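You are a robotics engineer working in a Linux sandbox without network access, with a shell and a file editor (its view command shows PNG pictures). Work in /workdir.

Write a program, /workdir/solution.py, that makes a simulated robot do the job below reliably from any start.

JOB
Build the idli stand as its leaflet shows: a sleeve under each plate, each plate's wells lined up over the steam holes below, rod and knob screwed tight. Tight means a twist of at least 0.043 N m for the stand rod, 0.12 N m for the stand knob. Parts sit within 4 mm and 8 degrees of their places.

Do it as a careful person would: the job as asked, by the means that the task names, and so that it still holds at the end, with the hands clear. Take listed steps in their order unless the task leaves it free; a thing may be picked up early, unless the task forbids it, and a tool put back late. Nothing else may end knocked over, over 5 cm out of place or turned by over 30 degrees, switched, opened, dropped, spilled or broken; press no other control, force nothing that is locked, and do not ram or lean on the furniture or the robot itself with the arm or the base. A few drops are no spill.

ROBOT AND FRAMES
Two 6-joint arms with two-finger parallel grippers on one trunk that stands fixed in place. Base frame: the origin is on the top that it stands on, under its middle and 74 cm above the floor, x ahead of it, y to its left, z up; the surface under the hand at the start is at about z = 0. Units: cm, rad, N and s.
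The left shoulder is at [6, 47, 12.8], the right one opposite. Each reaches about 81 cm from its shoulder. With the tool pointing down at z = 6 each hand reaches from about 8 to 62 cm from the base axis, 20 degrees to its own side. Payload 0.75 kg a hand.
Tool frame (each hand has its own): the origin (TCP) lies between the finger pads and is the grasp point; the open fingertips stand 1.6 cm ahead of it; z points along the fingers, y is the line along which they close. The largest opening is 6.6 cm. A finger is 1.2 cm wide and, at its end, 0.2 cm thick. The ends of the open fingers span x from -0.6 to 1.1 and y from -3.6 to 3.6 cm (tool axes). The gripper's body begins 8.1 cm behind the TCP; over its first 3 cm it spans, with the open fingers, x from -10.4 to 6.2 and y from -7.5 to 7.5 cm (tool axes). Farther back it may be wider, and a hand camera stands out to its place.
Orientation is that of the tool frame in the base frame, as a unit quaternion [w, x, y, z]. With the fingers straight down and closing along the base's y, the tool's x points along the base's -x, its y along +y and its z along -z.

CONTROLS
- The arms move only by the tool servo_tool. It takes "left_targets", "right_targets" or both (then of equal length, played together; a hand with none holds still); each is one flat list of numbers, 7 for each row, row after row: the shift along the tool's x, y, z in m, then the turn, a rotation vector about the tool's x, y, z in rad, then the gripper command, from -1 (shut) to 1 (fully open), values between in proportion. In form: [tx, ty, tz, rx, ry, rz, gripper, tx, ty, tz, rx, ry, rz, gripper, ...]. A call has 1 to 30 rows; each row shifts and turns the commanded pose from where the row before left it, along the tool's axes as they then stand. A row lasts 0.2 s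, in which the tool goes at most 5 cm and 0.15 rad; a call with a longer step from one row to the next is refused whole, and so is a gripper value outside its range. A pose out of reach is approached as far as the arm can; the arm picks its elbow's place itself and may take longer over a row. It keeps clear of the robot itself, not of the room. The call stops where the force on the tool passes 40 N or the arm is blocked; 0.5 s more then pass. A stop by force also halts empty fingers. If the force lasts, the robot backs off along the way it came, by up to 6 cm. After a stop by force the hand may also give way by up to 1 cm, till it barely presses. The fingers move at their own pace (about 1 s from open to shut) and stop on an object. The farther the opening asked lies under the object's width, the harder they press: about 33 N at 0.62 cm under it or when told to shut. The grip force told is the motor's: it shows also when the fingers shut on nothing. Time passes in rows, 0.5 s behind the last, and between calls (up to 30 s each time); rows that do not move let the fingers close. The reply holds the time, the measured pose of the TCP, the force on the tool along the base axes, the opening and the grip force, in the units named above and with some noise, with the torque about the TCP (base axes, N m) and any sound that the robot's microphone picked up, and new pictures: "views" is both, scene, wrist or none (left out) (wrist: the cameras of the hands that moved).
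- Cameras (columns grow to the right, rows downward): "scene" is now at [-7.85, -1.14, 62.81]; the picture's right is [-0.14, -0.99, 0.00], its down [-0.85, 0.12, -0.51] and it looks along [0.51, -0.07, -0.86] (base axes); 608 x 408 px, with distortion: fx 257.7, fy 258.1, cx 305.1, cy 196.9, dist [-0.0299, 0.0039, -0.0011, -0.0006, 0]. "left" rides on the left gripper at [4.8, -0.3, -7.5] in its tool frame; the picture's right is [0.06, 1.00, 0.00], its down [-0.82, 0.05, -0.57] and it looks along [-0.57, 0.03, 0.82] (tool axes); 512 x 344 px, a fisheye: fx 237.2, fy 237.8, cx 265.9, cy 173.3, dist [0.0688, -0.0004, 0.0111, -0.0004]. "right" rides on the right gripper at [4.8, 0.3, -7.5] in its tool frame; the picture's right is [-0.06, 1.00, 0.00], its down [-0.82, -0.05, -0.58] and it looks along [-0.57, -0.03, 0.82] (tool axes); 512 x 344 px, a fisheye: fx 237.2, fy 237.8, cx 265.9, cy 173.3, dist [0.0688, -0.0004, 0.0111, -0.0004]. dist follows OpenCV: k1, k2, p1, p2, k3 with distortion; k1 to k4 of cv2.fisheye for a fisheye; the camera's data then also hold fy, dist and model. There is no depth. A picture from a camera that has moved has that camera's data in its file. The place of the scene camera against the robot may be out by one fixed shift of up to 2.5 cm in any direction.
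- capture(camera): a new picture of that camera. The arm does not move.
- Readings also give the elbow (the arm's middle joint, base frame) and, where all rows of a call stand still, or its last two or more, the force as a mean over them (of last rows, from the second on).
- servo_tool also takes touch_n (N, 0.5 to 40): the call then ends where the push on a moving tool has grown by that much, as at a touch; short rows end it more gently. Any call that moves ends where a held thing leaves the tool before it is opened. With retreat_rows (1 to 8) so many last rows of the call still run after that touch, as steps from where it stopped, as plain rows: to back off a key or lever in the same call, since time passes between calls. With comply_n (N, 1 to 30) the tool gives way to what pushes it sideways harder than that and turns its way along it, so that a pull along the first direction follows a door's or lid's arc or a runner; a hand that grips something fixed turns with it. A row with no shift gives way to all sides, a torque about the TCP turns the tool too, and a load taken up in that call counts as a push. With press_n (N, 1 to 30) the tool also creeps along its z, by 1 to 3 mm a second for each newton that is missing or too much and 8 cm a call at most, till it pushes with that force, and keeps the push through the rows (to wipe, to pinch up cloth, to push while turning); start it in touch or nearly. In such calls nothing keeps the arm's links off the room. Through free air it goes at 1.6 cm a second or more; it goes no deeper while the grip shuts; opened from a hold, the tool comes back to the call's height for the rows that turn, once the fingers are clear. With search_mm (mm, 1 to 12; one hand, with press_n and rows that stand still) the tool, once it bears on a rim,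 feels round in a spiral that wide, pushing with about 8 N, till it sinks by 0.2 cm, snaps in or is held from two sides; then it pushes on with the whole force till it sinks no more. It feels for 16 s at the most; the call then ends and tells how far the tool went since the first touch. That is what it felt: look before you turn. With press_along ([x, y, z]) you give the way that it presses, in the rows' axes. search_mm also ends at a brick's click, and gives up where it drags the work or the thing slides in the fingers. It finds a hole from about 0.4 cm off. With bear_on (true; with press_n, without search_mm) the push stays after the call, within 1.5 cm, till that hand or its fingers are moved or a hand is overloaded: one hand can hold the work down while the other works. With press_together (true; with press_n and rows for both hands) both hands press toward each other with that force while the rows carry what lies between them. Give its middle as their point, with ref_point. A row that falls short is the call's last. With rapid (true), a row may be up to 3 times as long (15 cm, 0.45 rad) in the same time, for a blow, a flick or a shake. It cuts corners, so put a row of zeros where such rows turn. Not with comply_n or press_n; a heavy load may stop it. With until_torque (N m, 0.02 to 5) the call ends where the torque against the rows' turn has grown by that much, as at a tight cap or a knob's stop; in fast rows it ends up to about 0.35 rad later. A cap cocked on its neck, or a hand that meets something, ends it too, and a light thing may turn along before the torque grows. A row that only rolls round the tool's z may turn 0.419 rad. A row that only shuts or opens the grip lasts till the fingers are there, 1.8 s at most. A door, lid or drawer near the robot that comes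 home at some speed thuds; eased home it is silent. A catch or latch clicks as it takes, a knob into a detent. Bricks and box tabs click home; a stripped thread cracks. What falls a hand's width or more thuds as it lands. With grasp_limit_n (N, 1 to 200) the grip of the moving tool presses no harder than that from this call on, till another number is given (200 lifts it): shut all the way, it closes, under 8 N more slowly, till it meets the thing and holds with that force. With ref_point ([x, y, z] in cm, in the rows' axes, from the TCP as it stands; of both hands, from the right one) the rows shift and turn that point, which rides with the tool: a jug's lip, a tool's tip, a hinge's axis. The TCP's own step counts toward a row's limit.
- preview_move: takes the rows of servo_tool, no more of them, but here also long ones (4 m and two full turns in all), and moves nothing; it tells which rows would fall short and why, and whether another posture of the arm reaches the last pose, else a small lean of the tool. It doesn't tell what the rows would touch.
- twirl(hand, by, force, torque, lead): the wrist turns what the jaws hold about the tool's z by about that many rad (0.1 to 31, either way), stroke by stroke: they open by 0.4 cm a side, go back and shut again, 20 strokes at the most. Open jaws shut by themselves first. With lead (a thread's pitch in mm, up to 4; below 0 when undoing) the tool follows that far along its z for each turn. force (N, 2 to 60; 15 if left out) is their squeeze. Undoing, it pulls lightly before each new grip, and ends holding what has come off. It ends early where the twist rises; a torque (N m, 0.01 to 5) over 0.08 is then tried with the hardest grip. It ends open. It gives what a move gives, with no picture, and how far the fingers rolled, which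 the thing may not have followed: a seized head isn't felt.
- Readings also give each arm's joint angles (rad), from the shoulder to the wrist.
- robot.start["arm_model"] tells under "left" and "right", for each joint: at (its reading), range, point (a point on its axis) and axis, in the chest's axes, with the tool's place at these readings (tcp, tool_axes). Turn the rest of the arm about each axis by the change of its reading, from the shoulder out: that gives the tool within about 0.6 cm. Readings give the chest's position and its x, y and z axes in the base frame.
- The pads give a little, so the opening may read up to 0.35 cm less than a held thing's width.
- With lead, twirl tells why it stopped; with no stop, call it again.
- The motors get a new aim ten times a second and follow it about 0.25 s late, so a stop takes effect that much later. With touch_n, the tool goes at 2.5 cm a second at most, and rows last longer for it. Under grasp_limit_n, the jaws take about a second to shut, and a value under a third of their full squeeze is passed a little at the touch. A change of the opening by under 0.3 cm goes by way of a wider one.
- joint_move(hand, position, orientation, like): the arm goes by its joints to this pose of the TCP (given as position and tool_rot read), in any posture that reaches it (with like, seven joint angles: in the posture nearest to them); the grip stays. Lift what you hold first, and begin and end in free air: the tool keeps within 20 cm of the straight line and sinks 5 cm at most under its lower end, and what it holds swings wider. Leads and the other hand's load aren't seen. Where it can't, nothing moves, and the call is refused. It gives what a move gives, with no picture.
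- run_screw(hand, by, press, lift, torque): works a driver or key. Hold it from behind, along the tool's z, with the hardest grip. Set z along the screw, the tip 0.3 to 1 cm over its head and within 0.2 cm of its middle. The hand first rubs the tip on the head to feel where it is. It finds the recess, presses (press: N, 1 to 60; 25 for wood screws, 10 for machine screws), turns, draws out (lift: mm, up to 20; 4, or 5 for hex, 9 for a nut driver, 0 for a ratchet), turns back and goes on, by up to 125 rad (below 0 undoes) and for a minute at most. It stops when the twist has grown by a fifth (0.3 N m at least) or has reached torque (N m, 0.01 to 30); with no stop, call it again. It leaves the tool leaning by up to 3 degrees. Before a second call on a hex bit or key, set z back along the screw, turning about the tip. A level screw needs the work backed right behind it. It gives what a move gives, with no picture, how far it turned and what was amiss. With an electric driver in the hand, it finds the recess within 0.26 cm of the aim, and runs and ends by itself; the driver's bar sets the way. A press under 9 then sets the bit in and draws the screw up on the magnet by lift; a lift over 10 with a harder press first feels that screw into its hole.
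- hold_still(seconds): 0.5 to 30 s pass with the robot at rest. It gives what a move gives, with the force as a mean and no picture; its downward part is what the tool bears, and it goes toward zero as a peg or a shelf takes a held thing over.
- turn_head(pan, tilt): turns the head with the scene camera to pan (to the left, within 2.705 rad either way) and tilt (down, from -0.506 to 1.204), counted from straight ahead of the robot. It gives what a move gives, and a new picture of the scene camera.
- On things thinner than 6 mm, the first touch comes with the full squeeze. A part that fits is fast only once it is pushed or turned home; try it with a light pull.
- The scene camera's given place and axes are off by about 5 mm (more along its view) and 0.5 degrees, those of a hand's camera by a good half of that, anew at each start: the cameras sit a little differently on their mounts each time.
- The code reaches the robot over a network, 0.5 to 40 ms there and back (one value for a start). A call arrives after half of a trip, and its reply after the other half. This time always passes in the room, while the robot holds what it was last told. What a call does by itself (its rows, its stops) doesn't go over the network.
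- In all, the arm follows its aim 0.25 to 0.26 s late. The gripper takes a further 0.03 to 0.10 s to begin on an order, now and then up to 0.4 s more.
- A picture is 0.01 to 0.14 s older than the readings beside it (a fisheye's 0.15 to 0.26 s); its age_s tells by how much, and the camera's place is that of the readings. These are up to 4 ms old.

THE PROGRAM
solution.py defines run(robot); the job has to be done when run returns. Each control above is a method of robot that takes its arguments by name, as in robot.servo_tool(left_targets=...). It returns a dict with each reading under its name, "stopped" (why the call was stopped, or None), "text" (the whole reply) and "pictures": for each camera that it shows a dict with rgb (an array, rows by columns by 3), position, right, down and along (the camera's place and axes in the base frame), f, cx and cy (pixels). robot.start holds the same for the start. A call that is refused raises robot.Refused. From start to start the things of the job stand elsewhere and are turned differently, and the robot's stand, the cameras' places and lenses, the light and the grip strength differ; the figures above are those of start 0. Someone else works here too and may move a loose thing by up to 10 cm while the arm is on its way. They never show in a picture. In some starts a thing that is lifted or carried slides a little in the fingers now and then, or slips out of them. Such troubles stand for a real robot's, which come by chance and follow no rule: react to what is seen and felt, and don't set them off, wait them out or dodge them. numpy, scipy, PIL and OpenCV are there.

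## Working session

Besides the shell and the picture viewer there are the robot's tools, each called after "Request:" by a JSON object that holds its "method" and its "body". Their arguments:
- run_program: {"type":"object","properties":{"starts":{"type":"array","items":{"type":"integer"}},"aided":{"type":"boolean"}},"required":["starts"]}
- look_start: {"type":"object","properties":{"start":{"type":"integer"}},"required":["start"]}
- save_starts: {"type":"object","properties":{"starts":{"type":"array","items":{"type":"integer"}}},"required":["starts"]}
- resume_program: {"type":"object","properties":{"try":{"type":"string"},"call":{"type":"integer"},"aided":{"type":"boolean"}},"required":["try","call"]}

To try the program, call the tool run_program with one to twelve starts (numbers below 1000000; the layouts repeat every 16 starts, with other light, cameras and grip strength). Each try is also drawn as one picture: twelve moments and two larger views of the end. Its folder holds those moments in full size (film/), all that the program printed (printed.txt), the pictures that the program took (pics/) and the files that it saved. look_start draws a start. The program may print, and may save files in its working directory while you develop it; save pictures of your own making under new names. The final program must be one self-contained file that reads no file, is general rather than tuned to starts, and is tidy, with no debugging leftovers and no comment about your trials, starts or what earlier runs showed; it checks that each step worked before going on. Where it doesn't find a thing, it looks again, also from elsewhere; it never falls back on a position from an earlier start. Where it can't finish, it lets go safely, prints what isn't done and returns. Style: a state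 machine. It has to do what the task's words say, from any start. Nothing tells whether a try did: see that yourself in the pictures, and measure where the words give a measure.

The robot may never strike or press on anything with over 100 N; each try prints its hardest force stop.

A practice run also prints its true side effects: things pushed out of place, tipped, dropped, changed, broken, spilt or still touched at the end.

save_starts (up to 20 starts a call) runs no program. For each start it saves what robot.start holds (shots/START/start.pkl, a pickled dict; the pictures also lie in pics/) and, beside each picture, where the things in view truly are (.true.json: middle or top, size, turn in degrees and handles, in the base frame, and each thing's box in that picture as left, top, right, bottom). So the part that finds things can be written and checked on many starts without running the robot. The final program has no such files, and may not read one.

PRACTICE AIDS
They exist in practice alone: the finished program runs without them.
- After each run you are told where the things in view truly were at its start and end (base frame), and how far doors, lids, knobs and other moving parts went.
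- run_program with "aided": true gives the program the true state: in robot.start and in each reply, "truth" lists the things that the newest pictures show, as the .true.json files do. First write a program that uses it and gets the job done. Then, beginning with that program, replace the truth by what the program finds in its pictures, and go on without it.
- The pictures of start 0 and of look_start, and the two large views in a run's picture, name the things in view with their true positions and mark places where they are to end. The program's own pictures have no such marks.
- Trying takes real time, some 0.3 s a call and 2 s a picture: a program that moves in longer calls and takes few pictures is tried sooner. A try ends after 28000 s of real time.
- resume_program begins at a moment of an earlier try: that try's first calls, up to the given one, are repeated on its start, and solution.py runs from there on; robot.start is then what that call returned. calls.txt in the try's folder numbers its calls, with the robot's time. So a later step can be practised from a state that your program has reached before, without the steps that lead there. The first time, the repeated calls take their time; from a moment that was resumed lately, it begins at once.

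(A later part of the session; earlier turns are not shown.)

```bash
cd /workdir && cat src/10_*.py src/20_*.py src/30_*.py
```

```text
"""Builds the idli stand: foot, rod, six times a sleeve and a plate, then the knob.

The readings of the arms are off by several degrees, so the program first fits a model of both
arms and all cameras to its pictures of the plates.  A state machine then takes the parts one by
one: it looks, grips, measures the part in the fingers against its place, fits it and checks it.
Lengths are in cm and angles in rad; a pose is a 4 x 4 matrix.
"""
import copy
import itertools
from dataclasses import dataclass

import cv2
import numpy as np
from scipy.ndimage import map_coordinates
from scipy.optimize import least_squares
from scipy.sparse.csgraph import dijkstra
from scipy.spatial.distance import cdist
from scipy.spatial.transform import Rotation
from scipy.stats import qmc


class Trouble(Exception):
    """A step did not go as planned."""


# ---------------------------------------------------------------------------------- geometry

X, Y, Z = np.eye(3)
DEG = np.pi / 180
norm = np.linalg.norm


def turn(vector):
    return Rotation.from_rotvec(vector).as_matrix()


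def turn_of(matrix):
    return Rotation.from_matrix(matrix).as_rotvec()


def about(axis, angle):
    """Rotation matrices about the axis numbered 0, 1 or 2."""
    angle = np.asarray(angle, float)
    i, j = (axis + 1) % 3, (axis + 2) % 3
    out = np.zeros(angle.shape + (3, 3))
    out[..., axis, axis] = 1
    out[..., i, i] = out[..., j, j] = np.cos(angle)
    out[..., j, i] = np.sin(angle)
    out[..., i, j] = -out[..., j, i]
    return out


def pose(place=(0, 0, 0), axes=np.eye(3)):
    place, axes = np.asarray(place, float), np.asarray(axes, float)
    out = np.zeros(np.broadcast_shapes(place.shape[:-1], axes.shape[:-2]) + (4, 4))
    out[..., :3, :3], out[..., :3, 3], out[..., 3, 3] = axes, place, 1
    return out


def standing(x, y, z=0.0, yaw=0.0):
    return pose(np.stack(np.broadcast_arrays(x, y, z), -1), about(2, yaw))


def inverse(frame):
    axes = np.swapaxes(frame[..., :3, :3], -1, -2)
    return pose(-(axes @ frame[..., :3, 3:])[..., 0], axes)


def carry(frame, points):
    """Points as they lie when their frame has this pose."""
    points = np.asarray(points, float)
    place = frame[..., :3, 3] if points.ndim == 1 or frame.ndim == 2 else frame[..., None, :3, 3]
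    return points @ np.swapaxes(frame[..., :3, :3], -1, -2) + place


def shifted(frame, by):
    return pose(by) @ frame


def raised(frame, by):
    return shifted(frame, np.multiply.outer(by, Z))


def nudge(step):
    """The pose that belongs to six numbers: a rotation vector and a shift."""
    step = np.asarray(step, float)
    return pose(step[..., 3:6], turn(step[..., :3]))


def nudge_of(frame):
    return np.concatenate([turn_of(frame[..., :3, :3]), frame[..., :3, 3]], -1)


def unit(vectors):
    return vectors / (norm(vectors, axis=-1, keepdims=True) + 1e-12)


def wrap(angle, period=2 * np.pi):
    return (angle + period / 2) % period - period / 2


def heading(vector):
    return np.arctan2(vector[..., 1], vector[..., 0])


def level(angle):
    return about(2, angle)[..., 0]


def angle_between(a, b):
    return np.arctan2(norm(np.cross(a, b)), np.dot(a, b))


def swing(start, end):
    """The shortest rotation that takes one direction to another."""
    return turn(unit(np.cross(start, end)) * angle_between(start, end))


def apart(a, b):
    """Distance on the table."""
    return float(np.hypot(a[0] - b[0], a[1] - b[1]))


# ---------------------------------------------------------------------------------- pictures

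class View:
    """A picture with its lens and the pose of its camera.  Its layers blue, wood and grey tell
    how much each pixel looks like the table, like the holder and like metal, plastic or paper."""

    def __init__(self, picture):
        self.rgb = np.asarray(picture["rgb"], np.float32)
        self.smooth = cv2.GaussianBlur(self.rgb, (0, 0), 0.7)
        tint = np.log((self.smooth[..., 2] + 12) / (self.smooth[..., 0] + 12))
        tint -= np.median(np.r_[tint[tint > 0.22], np.full(3000, 0.45)])
        self.blue, self.wood = np.interp(tint, [-0.36, -0.1], [0, 1]), np.interp(tint, [-1.0, -0.68], [1, 0])
        seam = np.minimum(*[cv2.dilate(layer, np.ones((5, 5))) for layer in (self.blue, self.wood)])
        self.grey = (1 - self.blue - self.wood) * (1 - seam)
        self.focal = np.array([picture["f"], picture.get("fy", picture["f"])])
        self.middle = np.array([picture["cx"], picture["cy"]])
        self.lens = np.array(picture.get("dist", np.zeros(5)), float)
        self.fisheye = picture.get("model") == "fisheye"
        axes = np.array([picture["right"], picture["down"], picture["along"]], float).T
        self.told = self.pose = pose(picture["position"], turn(turn_of(axes)))
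        self.free = np.zeros(self.rgb.shape[:2], np.uint8)
        self.free[2:-2, 2:-2] = 1
        self.arm = self.joints = None

    @property
    def eye(self):
        return self.pose[:3, 3]

    def pixels(self, points):
        """Where points given in the camera's frame show."""
        k = self.lens
        if self.fisheye:
            off = np.hypot(points[..., 0], points[..., 1]) + 1e-9
            angle = np.minimum(np.arctan2(off, points[..., 2]), 1.7)
            bent = angle * np.polyval([k[3], k[2], k[1], k[0], 1], angle * angle)
            return points[..., :2] * (bent / off)[..., None] * self.focal + self.middle
        x, y = (np.clip(points[..., i] / np.maximum(points[..., 2], 1e-3), -3, 3) for i in (0, 1))
        r2 = x * x + y * y
        radial = np.polyval([k[4], k[1], k[0], 1], r2)
        flat = np.stack([x * radial + 2 * k[2] * x * y + k[3] * (r2 + 2 * x * x),
                         y * radial + 2 * k[3] * x * y + k[2] * (r2 + 2 * y * y)], -1)
        return flat * self.focal + self.middle

    def project(self, points):
        return self.pixels(carry(inverse(self.pose), points))

    def shows(self, pixels):
        """Which pixels lie in the picture and are not covered."""
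        height, width = self.free.shape
        column = np.clip(np.rint(pixels[..., 0]), 0, width - 1).astype(int)
        row = np.clip(np.rint(pixels[..., 1]), 0, height - 1).astype(int)
        return self.free[row, column] > 0

    def cover(self, points, margin=3):
        """Marks what lies behind a convex body, given by points in the camera's frame."""
        hull = cv2.convexHull(np.rint(self.pixels(points)).astype(np.int32))
        cv2.fillConvexPoly(self.free, hull, 0)
        cv2.polylines(self.free, [hull], True, 0, 2 * margin)

    def without(self, things):
        """The same view with what these things take up left out."""
        view = copy.copy(self)
        view.free = self.free.copy()
        for thing in things:
            for solid in thing.body:
                points = carry(inverse(self.pose) @ thing.pose, surface(solid))
                points = points[points[:, 2] > 0.25 * norm(points, axis=1)]
                if len(points):
                    view.cover(points, 1)
        return view

    def greyed(self):
        """The same view with its grey layer for a picture."""
        view = copy.copy(self)
        view.smooth = np.dstack([100 + 100 * self.grey] * 3)
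        return view

    def colours(self, pixels):
        return np.stack([sample(self.smooth[..., c], pixels) for c in range(3)], -1)

    def plan(self, layer, xs, ys, height):
        """A layer of the picture as seen from above a level plane, and which of its points show."""
        pixels = self.project(np.stack(np.broadcast_arrays(xs[:, None], ys[None, :], height), -1))
        return sample(layer, pixels), self.shows(pixels)


def sample(layer, pixels):
    return map_coordinates(layer, [pixels[..., 1], pixels[..., 0]], order=1, mode="nearest")


# An outline is an array with a row for each point of an edge: its place (3), the way along the
# edge (3), the way out of the shape (3), and whether the inside is brighter, darker or either.
BRIGHT, DARK, EITHER = 1, -1, 0


def edge(points, along, outward, shade):
    points = np.asarray(points, float)
    return np.hstack([points, np.broadcast_to(along, points.shape),
                      np.broadcast_to(outward, points.shape), np.full((len(points), 1), shade)])


def circle(middle, radius, count, shade, start=0.0, span=2 * np.pi):
    angle = start + (np.arange(count) + 0.5) * span / count
    outward = np.stack([np.cos(angle), np.sin(angle), 0 * angle], 1)
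    return edge(np.asarray(middle) + radius * outward, np.cross(Z, outward), outward, shade)


def line(start, end, outward, count, shade):
    return edge(np.linspace(start, end, count), unit(np.subtract(end, start)), outward, shade)


def limbs(eye, radius, low, high, count, shade):
    """The two sides of a cylinder about z, as seen from the eye."""
    spread = np.arccos(min(radius / max(np.hypot(eye[0], eye[1]), 1e-6), 0.9))
    sides = [level(heading(eye) + sign * spread) for sign in (-1, 1)]
    return np.vstack([line(radius * s + low * Z, radius * s + high * Z, s, count, shade)
                      for s in sides])


def near_arc(eye, height, radius, count, shade, span=2.4):
    return circle(height * Z, radius, count, shade, heading(eye) - span / 2, span)


def far_arc(eye, height, radius, count, shade, span=2.4):
    return near_arc(-eye, height, radius, count, shade, span)


def barrel(eye, radius, low, high, count, shade):
    """The silhouette of a cylinder about z."""
    top = (far_arc if eye[2] > high else near_arc)(eye, high, radius, count, shade)
    bottom = (far_arc if eye[2] < low else near_arc)(eye, low, radius, count, shade)
    top[:, 8], bottom[:, 8] = 1, -1
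    return np.vstack([limbs(eye, radius, low + 0.1, high - 0.1, count, shade), top, bottom])


def behind(eye, outline, height, radius):
    """Which points of an outline are seen through a level disc about z."""
    points = outline[:, :3]
    share = (height - points[:, 2:]) / (eye[2] - points[:, 2:] + 1e-9)
    return (norm((points + share * (eye - points))[:, :2], axis=1) < radius) & (abs(share[:, 0] - 0.5) < 0.5)


def mounted(shape, frame):
    """The same shape, given in a frame in which its own has this pose."""
    def outline(eye):
        own = shape(carry(inverse(frame), eye))
        return np.hstack([carry(frame, own[:, :3]), own[:, 3:9] @ np.kron(np.eye(2), frame[:3, :3].T), own[:, 9:]])
    return outline


def trace(view, outline, frames):
    """The pixels of an outline, and their outward normals, for poses in the camera's frame."""
    axes = np.swapaxes(frames[..., :3, :3], -1, -2)
    points = outline[:, :3] @ axes + frames[..., None, :3, 3]
    pixels = view.pixels(points)
    along = view.pixels(points + 0.01 * outline[:, 3:6] @ axes) - pixels
    outward = view.pixels(points + 0.01 * outline[:, 6:9] @ axes) - pixels
    normals = unit(np.stack([along[..., 1], -along[..., 0]], -1))
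    return pixels, normals * np.sign((normals * outward).sum(-1, keepdims=True))


def contrast(inside, outside, shade):
    """How strong an edge of the expected kind lies between two colours."""
    step = (inside - outside) / (0.5 * (inside + outside).mean(-1, keepdims=True) + 40)
    return np.where(shade == EITHER, norm(step, axis=-1) / np.sqrt(3),
                    shade * (step @ [0.5, 0.4, 0.1]))


def scores(view, outline, frames, width=1.2, full=0.2):
    """For each of many poses in the base frame, how well the outline lies on edges (0 to 1)."""
    pixels, normals = trace(view, outline, inverse(view.pose) @ frames)
    strength = contrast(view.colours(pixels - width * normals),
                        view.colours(pixels + width * normals), outline[:, 9])
    shown = view.shows(pixels)
    total = (np.tanh(strength / full) * shown).sum(-1)
    return total / np.maximum(shown.sum(-1), 0.6 * len(outline))


def find_edges(view, outline, frame, reach):
    """Looks across each point of the outline for the edge, up to so many pixels away."""
    pixels, normals = trace(view, outline, frame)
    steps = np.arange(-reach - 1.25, reach + 1.26, 0.25)
    colours = view.colours(pixels[:, None] + steps[:, None] * normals[:, None])
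    strength = contrast(colours[:, :-6], colours[:, 6:], outline[:, 9:])
    steps, rows = steps[3:-3], np.arange(len(outline))
    peak = (strength[:, 1:-1] > strength[:, :-2]) & (strength[:, 1:-1] >= strength[:, 2:])
    liking = np.sqrt(np.maximum(strength[:, 1:-1], 0)) * np.exp(-0.5 * (steps[1:-1] / reach) ** 2)
    best = (liking * peak).argmax(1) + 1
    before, top, after = (strength[rows, best + i] for i in (-1, 0, 1))
    offset = steps[best] + 0.125 * np.clip((before - after) / (before - 2 * top + after - 1e-9), -1, 1)
    found = pixels + offset[:, None] * normals
    weight = np.clip((top - 0.025) / 0.08, 0, 1) * peak[rows, best - 1] * view.shows(found)
    return found, normals, weight, view.shows(pixels)


@dataclass
class Match:
    """A shape fitted to a picture."""
    view: View
    local: np.ndarray        # its pose in the camera's frame
    weight: np.ndarray       # information on a nudge of that pose
    shown: float             # share of the outline that is in sight
    quality: float           # share of that which lies on an edge

    @property
    def pose(self):
        return self.view.pose @ self.local


def match(view, shape, guess, slack, reaches=(5, 3, 2, 1.5), start=None):
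    """Fits shape(eye), an outline, to the picture; slack tells how far each of its six
    coordinates may be from the guess."""
    first, frame = inverse(view.pose) @ np.array([guess, guess if start is None else start])
    prior = np.diag(np.r_[np.asarray(slack, float), 0.2] ** -2.0)
    swell = 0.0
    for reach in reaches:
        outline = shape(inverse(frame)[:3, 3])
        found, normals, strength, shown = find_edges(view, outline, frame, reach)
        for scale in (max(reach / 2, 0.6), max(reach / 3, 0.5), max(reach / 4, 0.4)):
            points = carry(frame, outline[:, :3])
            pixels = view.pixels(points)
            miss = ((pixels - found) * normals).sum(1) + swell
            slope = np.stack([((view.pixels(points + 1e-4 * axis) - pixels) * normals).sum(1) / 1e-4
                              for axis in frame[:3, :3].T], 1)
            slope = np.hstack([np.cross(outline[:, :3], slope), slope, np.ones((len(miss), 1))])
            weight = strength / (1 + (miss / scale) ** 2) ** 2 / (2 * scale) ** 2
            information = slope.T @ (slope * weight[:, None])
            drift = np.r_[nudge_of(inverse(first) @ frame), swell]
            step = -np.linalg.solve(information + prior, slope.T @ (weight * miss) + prior @ drift)
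            frame, swell = frame @ nudge(step), swell + step[6]
    tied = information[:6, 6]
    information = information[:6, :6] - np.outer(tied, tied) / (information[6, 6] + prior[6, 6])
    quality = float((strength * (abs(miss) < 0.8)).sum() / max(shown.sum(), 1))
    return Match(view, frame, information, float(shown.mean()), quality)


SCATTER = np.vstack([np.zeros(6), 2 * qmc.Halton(6, scramble=False).random(160)[1:] - 1])


def seek(view, shape, guess, slack):
    """Matches a shape from the best of many poses up to twice the slack away from the guess."""
    eye = carry(inverse(guess), view.eye)
    outline, slack, best = shape(eye), np.asarray(slack, float), guess
    blur = max(slack[3:].max(), slack[:2].max() * norm(outline[:, :3], axis=1).mean()) * view.focal[0] / norm(eye)
    for scale in (2, 0.7):
        frames = best @ nudge(scale * slack * SCATTER)
        width = np.clip(0.15 * scale * blur, 1, 5)
        best = frames[scores(view, outline, frames, width).argmax()]
    return match(view, shape, guess, slack, (2.5 * width, width + 1, 1.5, 1.5), best)


def seek_thin(view, shape, guess, aside, rise):
    """Matches an end of the rod.  Its highlights look like edges, so the search goes in fine
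    steps and asks for calm just outside the outline."""
    eye = carry(inverse(guess), view.eye)
    outline, pixel = shape(eye), norm(eye) / view.focal[0]
    wider = outline.copy()
    wider[:, :3] += 3 * pixel * outline[:, 6:9]
    u, w = np.meshgrid(np.arange(-aside, aside, 0.5 * pixel), np.arange(-rise, rise, pixel))
    frames = guess @ pose(u.reshape(-1, 1) * level(heading(eye) + np.pi / 2) + w.reshape(-1, 1) * Z)
    marks = scores(view, outline, frames, 0.8, 0.1) - 0.6 * scores(view, wider, frames, 0.8, 0.1)
    best = frames[np.argmax(marks - 0.04 * ((u / aside) ** 2 + (w / rise) ** 2).ravel())]
    return match(view, shape, best, upright_within(0.15, 0.15), (1.3, 1.3))


def upright_within(shift, rise, yaw=0.3 * DEG):
    return [0.3 * DEG, 0.3 * DEG, yaw, shift, shift, rise]


# ------------------------------------------------------------------------------ arm geometry

UPPER_ARM, FOREARM, HAND = np.hypot(30, 6), 30.0, 19.97
ELBOW_BEND = np.arctan2(6, 30)
DOWN = np.diag([-1.0, 1.0, -1.0])
WRIST_TO_TOOL = about(1, -np.pi / 2) @ DOWN
SHOULDER = {"left": np.array([6, 47, 12.8]), "right": np.array([6, -47, 12.8])}
JOINT_SIGN = {"left": np.array([-1, 1, 1, -1, 1, -1]), "right": np.ones(6)}
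JOINT_LOW = np.array([-2.9, -1.7, 0.42, -2.6, 0.2, -2.9])
JOINT_HIGH = np.array([2.9, 1.15, 2.9, 2.6, 2.05, 2.9])
CAMERA_MOUNT = {"left": nudge([-0.490, -0.461, 1.459, 4.74, -0.31, -7.45]),
                "right": nudge([-0.468, -0.498, 1.575, 4.74, 0.30, -7.45])}
FULL_OPENING = 6.6


def chain(joints):
    """Elbow, wrist, tool pose and joint axes of an ideal arm whose shoulder is the origin."""
    q = np.moveaxis(np.asarray(joints, float), -1, 0)
    waist = about(2, q[0])
    elbow = (waist @ about(1, q[1] + ELBOW_BEND - np.pi / 2))[..., 0] * UPPER_ARM
    forearm = waist @ about(1, q[1] + q[2] - np.pi / 2) @ about(0, q[3])
    wrist = elbow + forearm[..., 0] * FOREARM
    hand = forearm @ about(1, q[4]) @ about(0, q[5])
    axes = [waist[..., 2], waist[..., 1], waist[..., 1], forearm[..., 0], forearm[..., 1], hand[..., 0]]
    return elbow, wrist, pose(wrist + hand[..., 0] * HAND, hand @ WRIST_TO_TOOL), np.stack(axes, -2)


def solve_chain(tool):
    """The joints of the ideal arm for a tool pose; not a number where it is out of reach."""
    wrist = tool[..., :3, 3] - tool[..., :3, 2] * HAND
    reach = norm(wrist, axis=-1)
    cosine = (reach ** 2 - UPPER_ARM ** 2 - FOREARM ** 2) / (2 * UPPER_ARM * FOREARM)
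    bend = np.where(cosine < 1, np.arccos(np.clip(cosine, -1, 1)), np.nan)
    rise = np.arcsin(wrist[..., 2] / reach) + np.arctan2(FOREARM * np.sin(bend),
                                                         UPPER_ARM + FOREARM * np.cos(bend))
    waist = np.arctan2(wrist[..., 1], wrist[..., 0])
    forearm = about(2, waist) @ about(1, bend - rise)
    m = np.swapaxes(forearm, -1, -2) @ tool[..., :3, :3] @ WRIST_TO_TOOL.T
    return np.stack([waist, np.pi / 2 - ELBOW_BEND - rise, bend + ELBOW_BEND,
                     np.arctan2(m[..., 1, 0], -m[..., 2, 0]), np.arccos(np.clip(m[..., 0, 0], -1, 1)),
                     np.arctan2(m[..., 0, 1], m[..., 0, 2])], -1)


def weight_on(joints):
    """Roughly the torque (N m) that the arm's own weight puts on each joint."""
    elbow, wrist, tool, axes = chain(joints)
    hand = 0.8 * 0.4 * (tool[..., :3, 3] - wrist)
    forearm = hand + (0.8 + 0.3) * (wrist - elbow)
    whole = forearm + (0.8 + 0.6 + 0.25) * elbow
    levers = np.stack([whole, whole, forearm, hand, hand, hand], -2)
    return 0.0981 * (np.cross(levers, -Z) * axes).sum(-1)


def within_range(joints):
    return ((joints > JOINT_LOW) & (joints < JOINT_HIGH)).all(-1)


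class ArmModel:
    """Where tool and camera truly are for given readings.  Its numbers are the joints' offsets
    (6), their give under load (6), the error of the arm's base (6) and of the camera's mount (6)."""

    SPREAD = np.r_[np.array([1.5, 1.2, 1.2, 4, 1.5, 3, 0.01, 0.12, 0.2, 0.7, 0.7, 0.01,
                             0.3, 0.3, 0.3]) * DEG, 0.5, 0.5, 0.4, [0.3 * DEG] * 3, [0.3] * 3]

    def __init__(self, side, numbers=np.zeros(24)):
        self.side, self.numbers = side, numbers
        self.base = shifted(nudge(numbers[12:18]), SHOULDER[side])
        self.mount = CAMERA_MOUNT[side] @ nudge(numbers[18:])

    def error(self, joints):
        return self.numbers[:6] + self.numbers[6:12] * weight_on(joints)

    def tool(self, joints):
        return self.base @ chain(joints + self.error(joints))[2]

    def camera(self, joints):
        return self.tool(joints) @ self.mount

    def joints_for(self, tool):
        ideal = solve_chain(inverse(self.base) @ tool)
        return ideal - self.error(ideal - self.error(ideal))
```

```bash
cd /workdir && cat src/40_*.py src/42_*.py src/45_*.py src/50_*.py
```

```text
# ----------------------------------------------------------------------- the shapes of things
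# Each part's frame lies in the middle of its underside, with z up along its hole.

PLATE_RADIUS, PLATE_HEIGHT, PLATE_FLOOR, PLATE_WALL, PLATE_HOLE = 6.98, 2.4, 1.52, 0.27, 0.505
WELL_OFFSET, WELL_RADIUS, WELL_STEP = 3.85, 2.55, 120 * DEG
WELLS = [WELL_OFFSET * level(i * WELL_STEP) + PLATE_FLOOR * Z for i in range(3)]
FOOT_RADIUS, FOOT_RIM, FOOT_FLOOR, FOOT_WALL = 5.8, 1.13, 0.38, 0.3
BOSS_RADIUS, BOSS_TOP, BOSS_HOLE = 1.32, 1.8, 0.36
SLEEVE_RADIUS, SLEEVE_HEIGHT, SLEEVE_HOLE = 1.1, 2.8, 0.4
ROD_RADIUS, ROD_LENGTH, THREAD_RADIUS, TIP_LENGTH, STUB_LENGTH = 0.4, 21.1, 0.3, 1.2, 1.2
KNOB_RADIUS, KNOB_HEIGHT, KNOB_BRIM, KNOB_CROWN, NECK_RADIUS, NECK_HEIGHT = 1.44, 3.2, 2.86, 1.06, 0.81, 1.76
BOARD, SOCKET, SOCKET_RADIUS, SOCKET_TOP = np.array([9.25, 4.2, 1.0]), np.array([-7.1, 0, 0]), 1.25, 4.0
PEGS, PEG_RADIUS, PEG_TOP = list(itertools.product((-2.8, 2.2, 7.2), (-2.4, 2.4))), 0.35, 2.2
LEAFLET_WIDTH, LEAFLET_LENGTH, LEAFLET_LEAN = 42.0, 31.5, 29 * DEG


def plate_outline(eye):
    floor = np.vstack([circle(well, WELL_RADIUS, 40, BRIGHT) for well in WELLS]
                      + [circle(PLATE_FLOOR * Z, PLATE_HOLE, 12, DARK)])
    return np.vstack([floor[behind(eye, floor, PLATE_HEIGHT, PLATE_RADIUS - PLATE_WALL - 0.2)],
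                      far_arc(eye, PLATE_HEIGHT, PLATE_RADIUS, 36, BRIGHT, 2.8)])


def boss_outline(eye):
    return np.vstack([circle(BOSS_TOP * Z, BOSS_RADIUS, 24, EITHER),
                      limbs(eye, BOSS_RADIUS, FOOT_FLOOR + 0.2, BOSS_TOP - 0.2, 4, EITHER),
                      near_arc(eye, FOOT_FLOOR, BOSS_RADIUS, 8, EITHER)])


def foot_outline(eye):
    return np.vstack([circle(FOOT_RIM * Z, FOOT_RADIUS, 72, BRIGHT), boss_outline(eye)])


def sleeve_outline(eye):
    outline = [barrel(eye, SLEEVE_RADIUS, 0, SLEEVE_HEIGHT, 10, EITHER)]
    end = np.clip(eye[2], 0, SLEEVE_HEIGHT)
    if abs(eye[2] - end) > 0.15 * norm(eye):
        outline += [near_arc(eye, end, SLEEVE_RADIUS, 10, EITHER), circle(end * Z, SLEEVE_HOLE, 14, DARK)]
    return np.vstack(outline)


def sleeve_side(eye):
    """The half of a sleeve's side that faces the eye."""
    ends = [near_arc(eye, height, SLEEVE_RADIUS - 0.1, 10, BRIGHT, 2.2) for height in (0, SLEEVE_HEIGHT)]
    ends[0][:, 6:9], ends[1][:, 6:9] = -Z, Z
    return np.vstack([limbs(eye, SLEEVE_RADIUS - 0.1, 0.2, SLEEVE_HEIGHT - 0.2, 10, BRIGHT), *ends])


def knob_outline(eye):
    steep = eye[2] - KNOB_HEIGHT > np.hypot(*eye[:2])
    top = far_arc(eye, *((KNOB_BRIM, KNOB_RADIUS) if steep else (KNOB_HEIGHT, KNOB_CROWN)), 10, DARK, 1.8)
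    chin = near_arc(eye, NECK_HEIGHT, KNOB_RADIUS, 14, DARK, 2.8)
    top[:, 8], chin[:, 8] = 1, -1
    neck = barrel(eye, NECK_RADIUS, 0, NECK_HEIGHT, 8, DARK)
    neck = neck[(neck[:, 2] < NECK_HEIGHT) & ~behind(eye, neck, NECK_HEIGHT, KNOB_RADIUS + 0.15)]
    if len(neck):
        chin = chin[abs(chin[:, :3] @ level(heading(eye) + np.pi / 2)) > NECK_RADIUS]
    return np.vstack([limbs(eye, KNOB_RADIUS, NECK_HEIGHT + 0.1, KNOB_BRIM - 0.1, 5, DARK), top, chin, neck,
                      near_arc(eye, KNOB_HEIGHT, KNOB_CROWN, 6, BRIGHT, 2.0)])


def stub_outline(eye, shaft=2.5):
    """The upper end of the rod with so much of its shaft; the frame lies in its top."""
    return np.vstack([far_arc(eye, -0.02, THREAD_RADIUS - 0.06, 8, EITHER),
                      limbs(eye, THREAD_RADIUS, -0.85, -0.15, 8, EITHER),
                      near_arc(eye, -STUB_LENGTH - 0.05, ROD_RADIUS, 5 * (shaft > 0), EITHER),
                      limbs(eye, ROD_RADIUS, -STUB_LENGTH - shaft, -STUB_LENGTH - 0.1, int(4 * shaft), EITHER)])


def tip_outline(eye, shaft=4.0):
    """The lower end of the rod with so much of its shaft."""
    return np.vstack([limbs(eye, THREAD_RADIUS, 0.1, TIP_LENGTH - 0.35, 6, EITHER),
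                      near_arc(eye, 0.03, THREAD_RADIUS - 0.02, 8, EITHER),
                      near_arc(eye, TIP_LENGTH, ROD_RADIUS - 0.02, 5, EITHER),
                      limbs(eye, ROD_RADIUS, TIP_LENGTH + 0.1, TIP_LENGTH + shaft, int(4 * shaft), EITHER)])


def board_outline(eye):
    corners = [BOARD * (i, j, 1) for i, j in ((1, 1), (-1, 1), (-1, -1), (1, -1))]
    return np.vstack([line(a, b, unit((a + b) * (1, 1, 0)), int(2 * norm(b - a)), BRIGHT)
                      for a, b in zip(corners, corners[1:] + corners[:1])])


def socket_outline(eye):
    return np.vstack([barrel(eye, SOCKET_RADIUS, BOARD[2], SOCKET_TOP, 10, EITHER),
                      near_arc(eye, SOCKET_TOP, SOCKET_RADIUS, 10, BRIGHT)])


def leaflet_outline(eye):
    left, up = LEAFLET_WIDTH / 2 * Y + 0.3 * Z, 0.7 * LEAFLET_LENGTH * about(1, LEAFLET_LEAN) @ Z
    right = left * (1, -1, 1)
    return np.vstack([line(left, right, -Z, 40, BRIGHT), line(left, left + up, Y, 20, BRIGHT),
                      line(right, right + up, -Y, 20, BRIGHT)])


OUTLINES = {"plate": plate_outline, "sleeve": sleeve_outline, "knob": knob_outline, "foot": foot_outline}


def finger_outline(opening):
    """The edges of the fingertips that the hand's camera sees, in the tool's frame."""
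    edges = []
    for side in (-1, 1):
        y = opening / 2 - 0.01
        edges += [line((-0.101, side * (y + 0.014), 1.4), (-1.56, side * (y + 0.35), -3.4), -X, 20, DARK),
                  line((0.11, side * y, 1.6), (0.76, side * y, 1.6), Z, 8, DARK),
                  line((1.017, side * (y + 0.19), 1.3), (1.701, side * (y + 1.06), -1.6), X, 14, DARK)]
    return np.vstack(edges)


def finger_hulls(opening):
    """Convex bodies, in the tool's frame, that together cover the fingers in the hand's picture."""
    hulls = []
    for side in (-1, 1):
        def section(z, back, front, inner, outer):
            return [(x, side * (opening / 2 + y), z) for x in (back, front) for y in (inner, outer)]
        tip, waist = section(1.6, -0.05, 0.95, 0, 0.2), section(-2.0, -1.15, 1.85, 0.2, 1.6)
        root = section(-6.9, -2.6, 3.2, 0.5, 4.4)
        hulls += [np.array(tip + waist), np.array(waist + root)]
    return hulls


# A solid is an upright box whose sides are pushed out by a radius: middle (3), half size (3), radius.

def cylinder(radius, low, high, x=0.0, y=0.0):
    return [x, y, (low + high) / 2, 0, 0, (high - low) / 2, radius]


def box(low, high):
    return [*(np.add(low, high) / 2), *(np.subtract(high, low) / 2), 0]


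def surface(solid):
    """Points whose hull is the solid."""
    core = np.array(list(itertools.product(np.linspace(-1, 1, 7), repeat=3))) * solid[3:6]
    ring = solid[6] * level(np.arange(16 if solid[6] else 1) * np.pi / 8)
    return (np.unique(core, axis=0)[:, None] + ring + solid[:3]).reshape(-1, 3)


BODIES = {
    "plate": [cylinder(PLATE_RADIUS, 0, PLATE_HEIGHT)],
    "sleeve": [cylinder(SLEEVE_RADIUS, 0, SLEEVE_HEIGHT)],
    "knob": [cylinder(KNOB_RADIUS, 0, KNOB_HEIGHT)],
    "foot": [cylinder(FOOT_RADIUS, 0, FOOT_RIM), cylinder(BOSS_RADIUS, 0, BOSS_TOP)],
    "rod": [cylinder(ROD_RADIUS, 0, ROD_LENGTH)],
    "holder": [box(BOARD * (-1, -1, 0), BOARD), cylinder(SOCKET_RADIUS, 0, SOCKET_TOP, *SOCKET[:2])]
              + [cylinder(PEG_RADIUS, 0, PEG_TOP, *peg) for peg in PEGS],
    "leaflet": [box((0, -LEAFLET_WIDTH / 2, 0), (6, LEAFLET_WIDTH / 2, LEAFLET_LENGTH))],
    "wall": [box((0, -200, -20), (40, 200, 200))],
    "mast": [cylinder(5.1, 0, 3.4), cylinder(4.4, 0, 6.5), cylinder(3.6, 0, 11)],
    "pole": [cylinder(3.2, 10 * i, 10 * i + 10, 0.8 - 1.6 * i) for i in range(1, 7)],
    "turning hand": [cylinder(9, 26, 30), cylinder(13, 29, 46)],
    "pedestal": [cylinder(11, 0, 7), cylinder(7, 0, 19)],
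}


@dataclass(eq=False)
class Thing:
    kind: str
    pose: np.ndarray
    failures: int = 0

    @property
    def body(self):
        return np.array(BODIES[self.kind])

    @property
    def place(self):
        return self.pose[:3, 3]

    @property
    def middle(self):
        return carry(self.pose, self.body[0, :3])

    @property
    def radius(self):
        return self.body[0, 6]

    @property
    def bottom(self):
        return self.place[2] if self.upright else self.middle[2] - self.radius

    @property
    def upright(self):
        return self.pose[2, 2] > 0.9


# ------------------------------------------------------------------------------ finding things

def summed(values, weights):
    return cv2.filter2D(values.astype(np.float32), -1, weights.astype(np.float32), borderType=cv2.BORDER_CONSTANT)


def likeness(picture, known, template, mask):
    """Normalised correlation of a template, centred on each point, over the known points only."""
    picture = (picture - picture[known].mean()) * known
    count = np.maximum(summed(known, mask), 1)
    mean, level_of = summed(picture, mask) / count, summed(known, template * mask) / count
    joint = summed(picture, template * mask) / count - mean * level_of
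    spread = np.maximum(summed(picture ** 2, mask) / count - mean ** 2, 0) + 100
    own = np.maximum(summed(known, template ** 2 * mask) / count - level_of ** 2, 0) + 0.01
    return joint / np.sqrt(spread * own) * np.minimum(1, count / mask.sum() / 0.7)


def peaks(score, least, spacing, most):
    """Rows and columns of the highest points of a map that lie some pixels apart."""
    score = score.astype(np.float32)
    for _ in range(most):
        row, column = np.unravel_index(score.argmax(), score.shape)
        if score[row, column] < least:
            return
        yield row, column
        cv2.circle(score, (int(column), int(row)), int(spacing), -1.0, -1)


def grid_over(area, step):
    return np.arange(area[0], area[1], step), np.arange(area[2], area[3], step)


def find_plates(view, area, rough=False, height=0.0):
    """The plates that lie at a height within an area (x from, x to, y from, y to)."""
    step = 0.4
    xs, ys = grid_over(area, step)
    picture, known = view.plan(view.smooth[..., 0], xs, ys, height + PLATE_FLOOR)
    if known.sum() < 500:
        return []
    u, v = np.meshgrid(*[np.arange(-20, 21) * step] * 2, indexing="ij")
    yaws, maps = np.arange(0, WELL_STEP, 10 * DEG), []
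    for yaw in yaws:
        wells = np.min([np.hypot(u - w[0], v - w[1]) for w in WELLS @ about(2, yaw).T], 0) < WELL_RADIUS
        template = np.maximum(wells, 0.25 * (np.hypot(u, v) < PLATE_RADIUS))
        maps.append(likeness(picture, known, template, np.hypot(u, v) < 7.6))
    found, tilt = [], (4 if rough else 1) * DEG
    for row, column in peaks(np.max(maps, 0), 0.55, 9 / step, 8):
        guess = standing(xs[row], ys[column], height, yaws[np.argmax([m[row, column] for m in maps])])
        slack = [tilt, tilt, 8 * DEG, 1, 1, 1.5 if rough else 0.3]
        fit = match(view, plate_outline, guess, slack, (8, 5, 3, 2, 1.5, 1.5))
        if fit.quality > 0.6 and fit.shown > 0.5:
            found.append(fit)
    return found


def around(place, reach):
    return place[0] - reach, place[0] + reach, place[1] - reach, place[1] + reach


def grey_spots(view, area, radius, height, least):
    """Places where a grey disc of this radius seems to lie at this height, with colour round it."""
    step = radius / 5
    xs, ys = grid_over(area, step)
    grey, known = view.plan(view.grey, xs, ys, height)
    beyond = [(line - eye) * height / (view.eye[2] - height) + line for line, eye in zip((xs, ys), view.eye)]
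    known &= np.outer(*[(far > line[0] + 1) & (far < line[-1] - 1) for far, line in zip(beyond, (xs, ys))])
    off = np.hypot(*np.meshgrid(*[np.arange(-9, 10) / 5] * 2))
    means = []
    for mask in (off < 0.95, (off > 1.25) & (off < 1.8)):
        count = summed(known, mask)
        means.append(summed(grey * known, mask) / np.maximum(count, 0.6 * mask.sum()))
    score = np.where(known & (count > 0.3 * mask.sum()), means[0] - means[1], 0)
    return [np.array([xs[row], ys[column], height]) for row, column in peaks(score, least, 10, 20)]


def find_foot(view, area):
    fits = [seek(view, foot_outline, standing(*place[:2]), upright_within(0.7, 0.2))
            for place in grey_spots(view, area, FOOT_RADIUS, FOOT_RIM, 0.5)]
    return max((fit for fit in fits if fit.quality > 0.45 and fit.shown > 0.5),
               key=lambda fit: fit.quality, default=None)


def may_rest(holder, place, floor, doubt):
    """Whether a small part at this place can rest on the table (floor 0) or else on the board."""
    beyond = (abs(carry(inverse(holder.pose), place)[:2]) - BOARD[:2]).max() if holder else np.inf
    return beyond < doubt if floor else beyond > SLEEVE_RADIUS - doubt


# The ways in which small parts rest: kind, radius and height of its grey spot, and its poses.
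LYING = [standing(0, 0, 0, yaw) @ pose((-SLEEVE_HEIGHT / 2, 0, SLEEVE_RADIUS), about(1, np.pi / 2))
         for yaw in np.arange(0, np.pi, 30 * DEG)]
RESTS = [("sleeve", SLEEVE_RADIUS, SLEEVE_HEIGHT, [np.eye(4)]), ("knob", 1.8, 2.2, [np.eye(4)]),
         ("sleeve", 1.5, 1.3, LYING)]


def rate(view, clear, kind, guess, face):
    """Matches a small part that rests on a level top and whose grey face lies so high above
    that.  Returns a mark up to 1, the kind and the match."""
    if guess[2, 2] < 0.5:
        fit = seek(clear.greyed(), sleeve_side, guess, [10 * DEG, 0.3 * DEG, 0.3 * DEG, 0.15, 0.35, 0.35])
        eye = inverse(fit.local)[:3, 3]
        return 0.72 * scores(fit.view, sleeve_side(eye), fit.pose, max(1.5, 80 / norm(eye))), kind, fit
    fit = seek(view, OUTLINES[kind], guess, upright_within(0.45, 0.15))
    grey = sample(view.grey, view.project(carry(fit.pose, circle(face * Z, 0.65, 8, EITHER)[:, :3]))).mean()
    return fit.quality * min(fit.shown + 0.2, 1) * min(grey + 0.4, 1), kind, fit


def find_small_parts(view, area, others, holder):
    """The sleeves and knobs that lie between the other things, each as its kind and its match."""
    clear, rated, found = view.without(others), [], []
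    for kind, radius, height, poses in RESTS:
        for spot, floor in itertools.product(grey_spots(clear, area, radius, height, 0.3), (0, BOARD[2])):
            place = spot + (view.eye - spot) * floor / (view.eye[2] - height)
            for rest in poses if may_rest(holder, place, floor, 0.9) else ():
                mark, _, fit = rate(view, clear, kind, standing(*place[:2], floor) @ rest, height)
                rated.append((mark - 0.2 * (not may_rest(holder, carry(fit.pose, 1.4 * Z), floor, 0.35)), kind, fit))
    for mark, kind, fit in sorted(rated, key=lambda entry: -entry[0]):
        sight = carry(fit.local, 1.5 * Z)
        if mark > 0.55 and all(norm(np.cross(sight, unit(carry(other.local, 1.5 * Z)))) > 1.9 for _, other in found):
            found.append((kind, fit))
    return found


def find_fingers(picture, arm):
    """The pose of the tool in its camera."""
    view, outline = View(picture), finger_outline(arm.opening)
    view.pose = CAMERA_MOUNT[arm.side]
    guesses = pose(list(itertools.product(np.linspace(-0.8, 0.8, 11), repeat=3)))
    return match(view, lambda eye: outline, guesses[scores(view, outline, guesses, 2).argmax()], [0.005] * 3 + [0.5] * 3)


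def find_holder(view, area):
    xs, ys = grid_over(area, 0.4)
    wood, known = view.plan(view.wood, xs, ys, BOARD[2])
    count, labels, stats, _ = cv2.connectedComponentsWithStats(((wood > 0.5) & known).astype(np.uint8))
    if count < 2:
        return None
    rows, columns = np.nonzero(labels == 1 + stats[1:, cv2.CC_STAT_AREA].argmax())
    points = np.stack([xs[rows], ys[columns]], 1)
    yaw = heading(np.linalg.eigh(np.cov(points.T))[1][:, 1])
    fit = match(view, board_outline, standing(*points.mean(0), 0, yaw), [0.1 * DEG, 0.1 * DEG, 5 * DEG, 1, 1, 0.1])
    ends = [fit.pose @ standing(0, 0, 0, spin) for spin in (0, np.pi)]
    sockets = [end @ pose(SOCKET) for end in ends]
    marks = [scores(view, socket_outline(carry(inverse(socket), view.eye)), socket) for socket in sockets]
    return Thing("holder", ends[int(np.argmax(marks))]) if fit.quality > 0.4 else None


def find_leaflet(view, area):
    xs, ys = grid_over(area, 1.0)
    guesses = standing(xs[:, None, None], ys[:, None], 0, np.arange(-12, 13, 3) * DEG).reshape(-1, 4, 4)
    guess = guesses[scores(view, leaflet_outline(X)[::2], guesses, 2.5).argmax()]
    fit = match(view, leaflet_outline, guess, [0.1 * DEG, 1 * DEG, 3 * DEG, 1, 1, 0.1])
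    return Thing("leaflet", fit.pose @ pose(axes=about(1, LEAFLET_LEAN))) if fit.quality > 0.4 else None


def find_table(view):
    """The area that the table takes up."""
    xs, ys = grid_over((-15, 100, -100, 100), 0.5)
    blue, known = view.plan(view.blue, xs, ys, 0.0)
    top = cv2.morphologyEx(((blue > 0.5) & known).astype(np.uint8), cv2.MORPH_OPEN, np.ones((5, 5))) > 0
    rows, columns = xs[top.sum(1) > 30], ys[top.sum(0) > 30]
    return (rows.min() + 2, rows.max(), columns.min(), columns.max()) if len(rows) and len(columns) else None


# -------------------------------------------------------------------------------- calibration

def whitening(fit):
    """The matrix that turns the error of a match into independent errors of spread 1."""
    eye = inverse(fit.local)[:3, 3]
    wobble = np.block([[np.eye(3), np.zeros((3, 3))], [np.cross(np.eye(3), eye), np.eye(3)]])
    wobble = wobble * np.r_[[0.05 * DEG] * 3, [0.02] * 3]
    spread = np.linalg.inv(fit.weight + 1e-3 * np.eye(6)) + wobble @ wobble.T
    return np.linalg.cholesky(np.linalg.inv(spread)).T


class Calibration:
    """Fits the models of both arms and the scene camera's pose to sightings of plates."""

    SCENE_SPREAD = np.r_[[0.6 * DEG] * 3, [1.5] * 3]

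    def __init__(self):
        self.models = {side: ArmModel(side) for side in SHOULDER}
        self.scene = np.zeros(6)
        self.marks = []          # x, y and turn of each plate
        self.sightings = []      # camera, joints or told pose, plate, its pose in the camera, whitening
        self.fingers = []        # side, pose of the tool in the camera, whitening

    def scene_pose(self, told, numbers=None):
        numbers = self.scene if numbers is None else numbers
        return pose(told[..., :3, 3] + numbers[3:], turn(numbers[:3]) @ told[..., :3, :3])

    def add_fingers(self, side, fit):
        self.fingers.append((side, fit.local, whitening(fit)))

    def add_plate(self, fit, tolerance):
        """Notes a sighting as one of the nearest known plate, or else of a new one."""
        place, yaw = fit.pose[:3, 3], heading(fit.pose[:, 0])
        gaps = [apart(place, mark) + 7 * abs(wrap(yaw - mark[2], WELL_STEP)) for mark in self.marks]
        if not gaps or min(gaps) > tolerance:
            self.marks.append(np.array([place[0], place[1], yaw]))
            gaps.append(0)
        index = int(np.argmin(gaps))
        spin = standing(0, 0, 0, WELL_STEP * round((self.marks[index][2] - yaw) / WELL_STEP))
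        view = fit.view
        self.sightings.append((view.arm, view.told if view.arm is None else view.joints, index,
                               fit.local @ spin, whitening(fit) @ np.kron(np.eye(2), spin[:3, :3])))

    def solve(self):
        """Returns by how many spreads each sighting still misses."""
        cameras = ["left", "right", None]
        groups = [[np.array(column) for column in zip(*[s[1:] for s in self.sightings if s[0] == name])]
                  for name in cameras]
        spread = np.r_[ArmModel.SPREAD, ArmModel.SPREAD, self.SCENE_SPREAD]

        def unpack(numbers):
            own = numbers[:54] * spread
            return ({"left": ArmModel("left", own[:24]), "right": ArmModel("right", own[24:48])},
                    own[48:], numbers[54:].reshape(-1, 3))

        def misses(numbers):
            models, scene, marks = unpack(numbers)
            plates, out = pose(marks * [1, 1, 0], about(2, marks[:, 2])), []
            for name, group in zip(cameras, groups):
                if group:
                    state, index, local, white = group
                    camera = models[name].camera(state) if name else self.scene_pose(state, scene)
                    out.append((white @ nudge_of(inverse(camera @ local) @ plates[index])[..., None])[..., 0])
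            out += [[white @ nudge_of(inverse(models[side].mount @ local))]
                    for side, local, white in self.fingers]
            return np.vstack(out)

        def residuals(numbers, softness):
            miss = misses(numbers)
            size = (miss ** 2).sum(1, keepdims=True) / softness ** 2 + 1e-12
            return np.r_[(miss * np.sqrt(np.log1p(size) / size)).ravel(), numbers[:54]]

        numbers = np.r_[np.r_[self.models["left"].numbers, self.models["right"].numbers, self.scene] / spread,
                        np.ravel(self.marks)]
        for softness in (40, 4):
            numbers = least_squares(residuals, numbers, args=(softness,), x_scale="jac",
                                    ftol=1e-4, max_nfev=12).x
        self.models, self.scene, marks = unpack(numbers)
        self.marks = list(marks)
        return norm(misses(numbers), axis=1)
```

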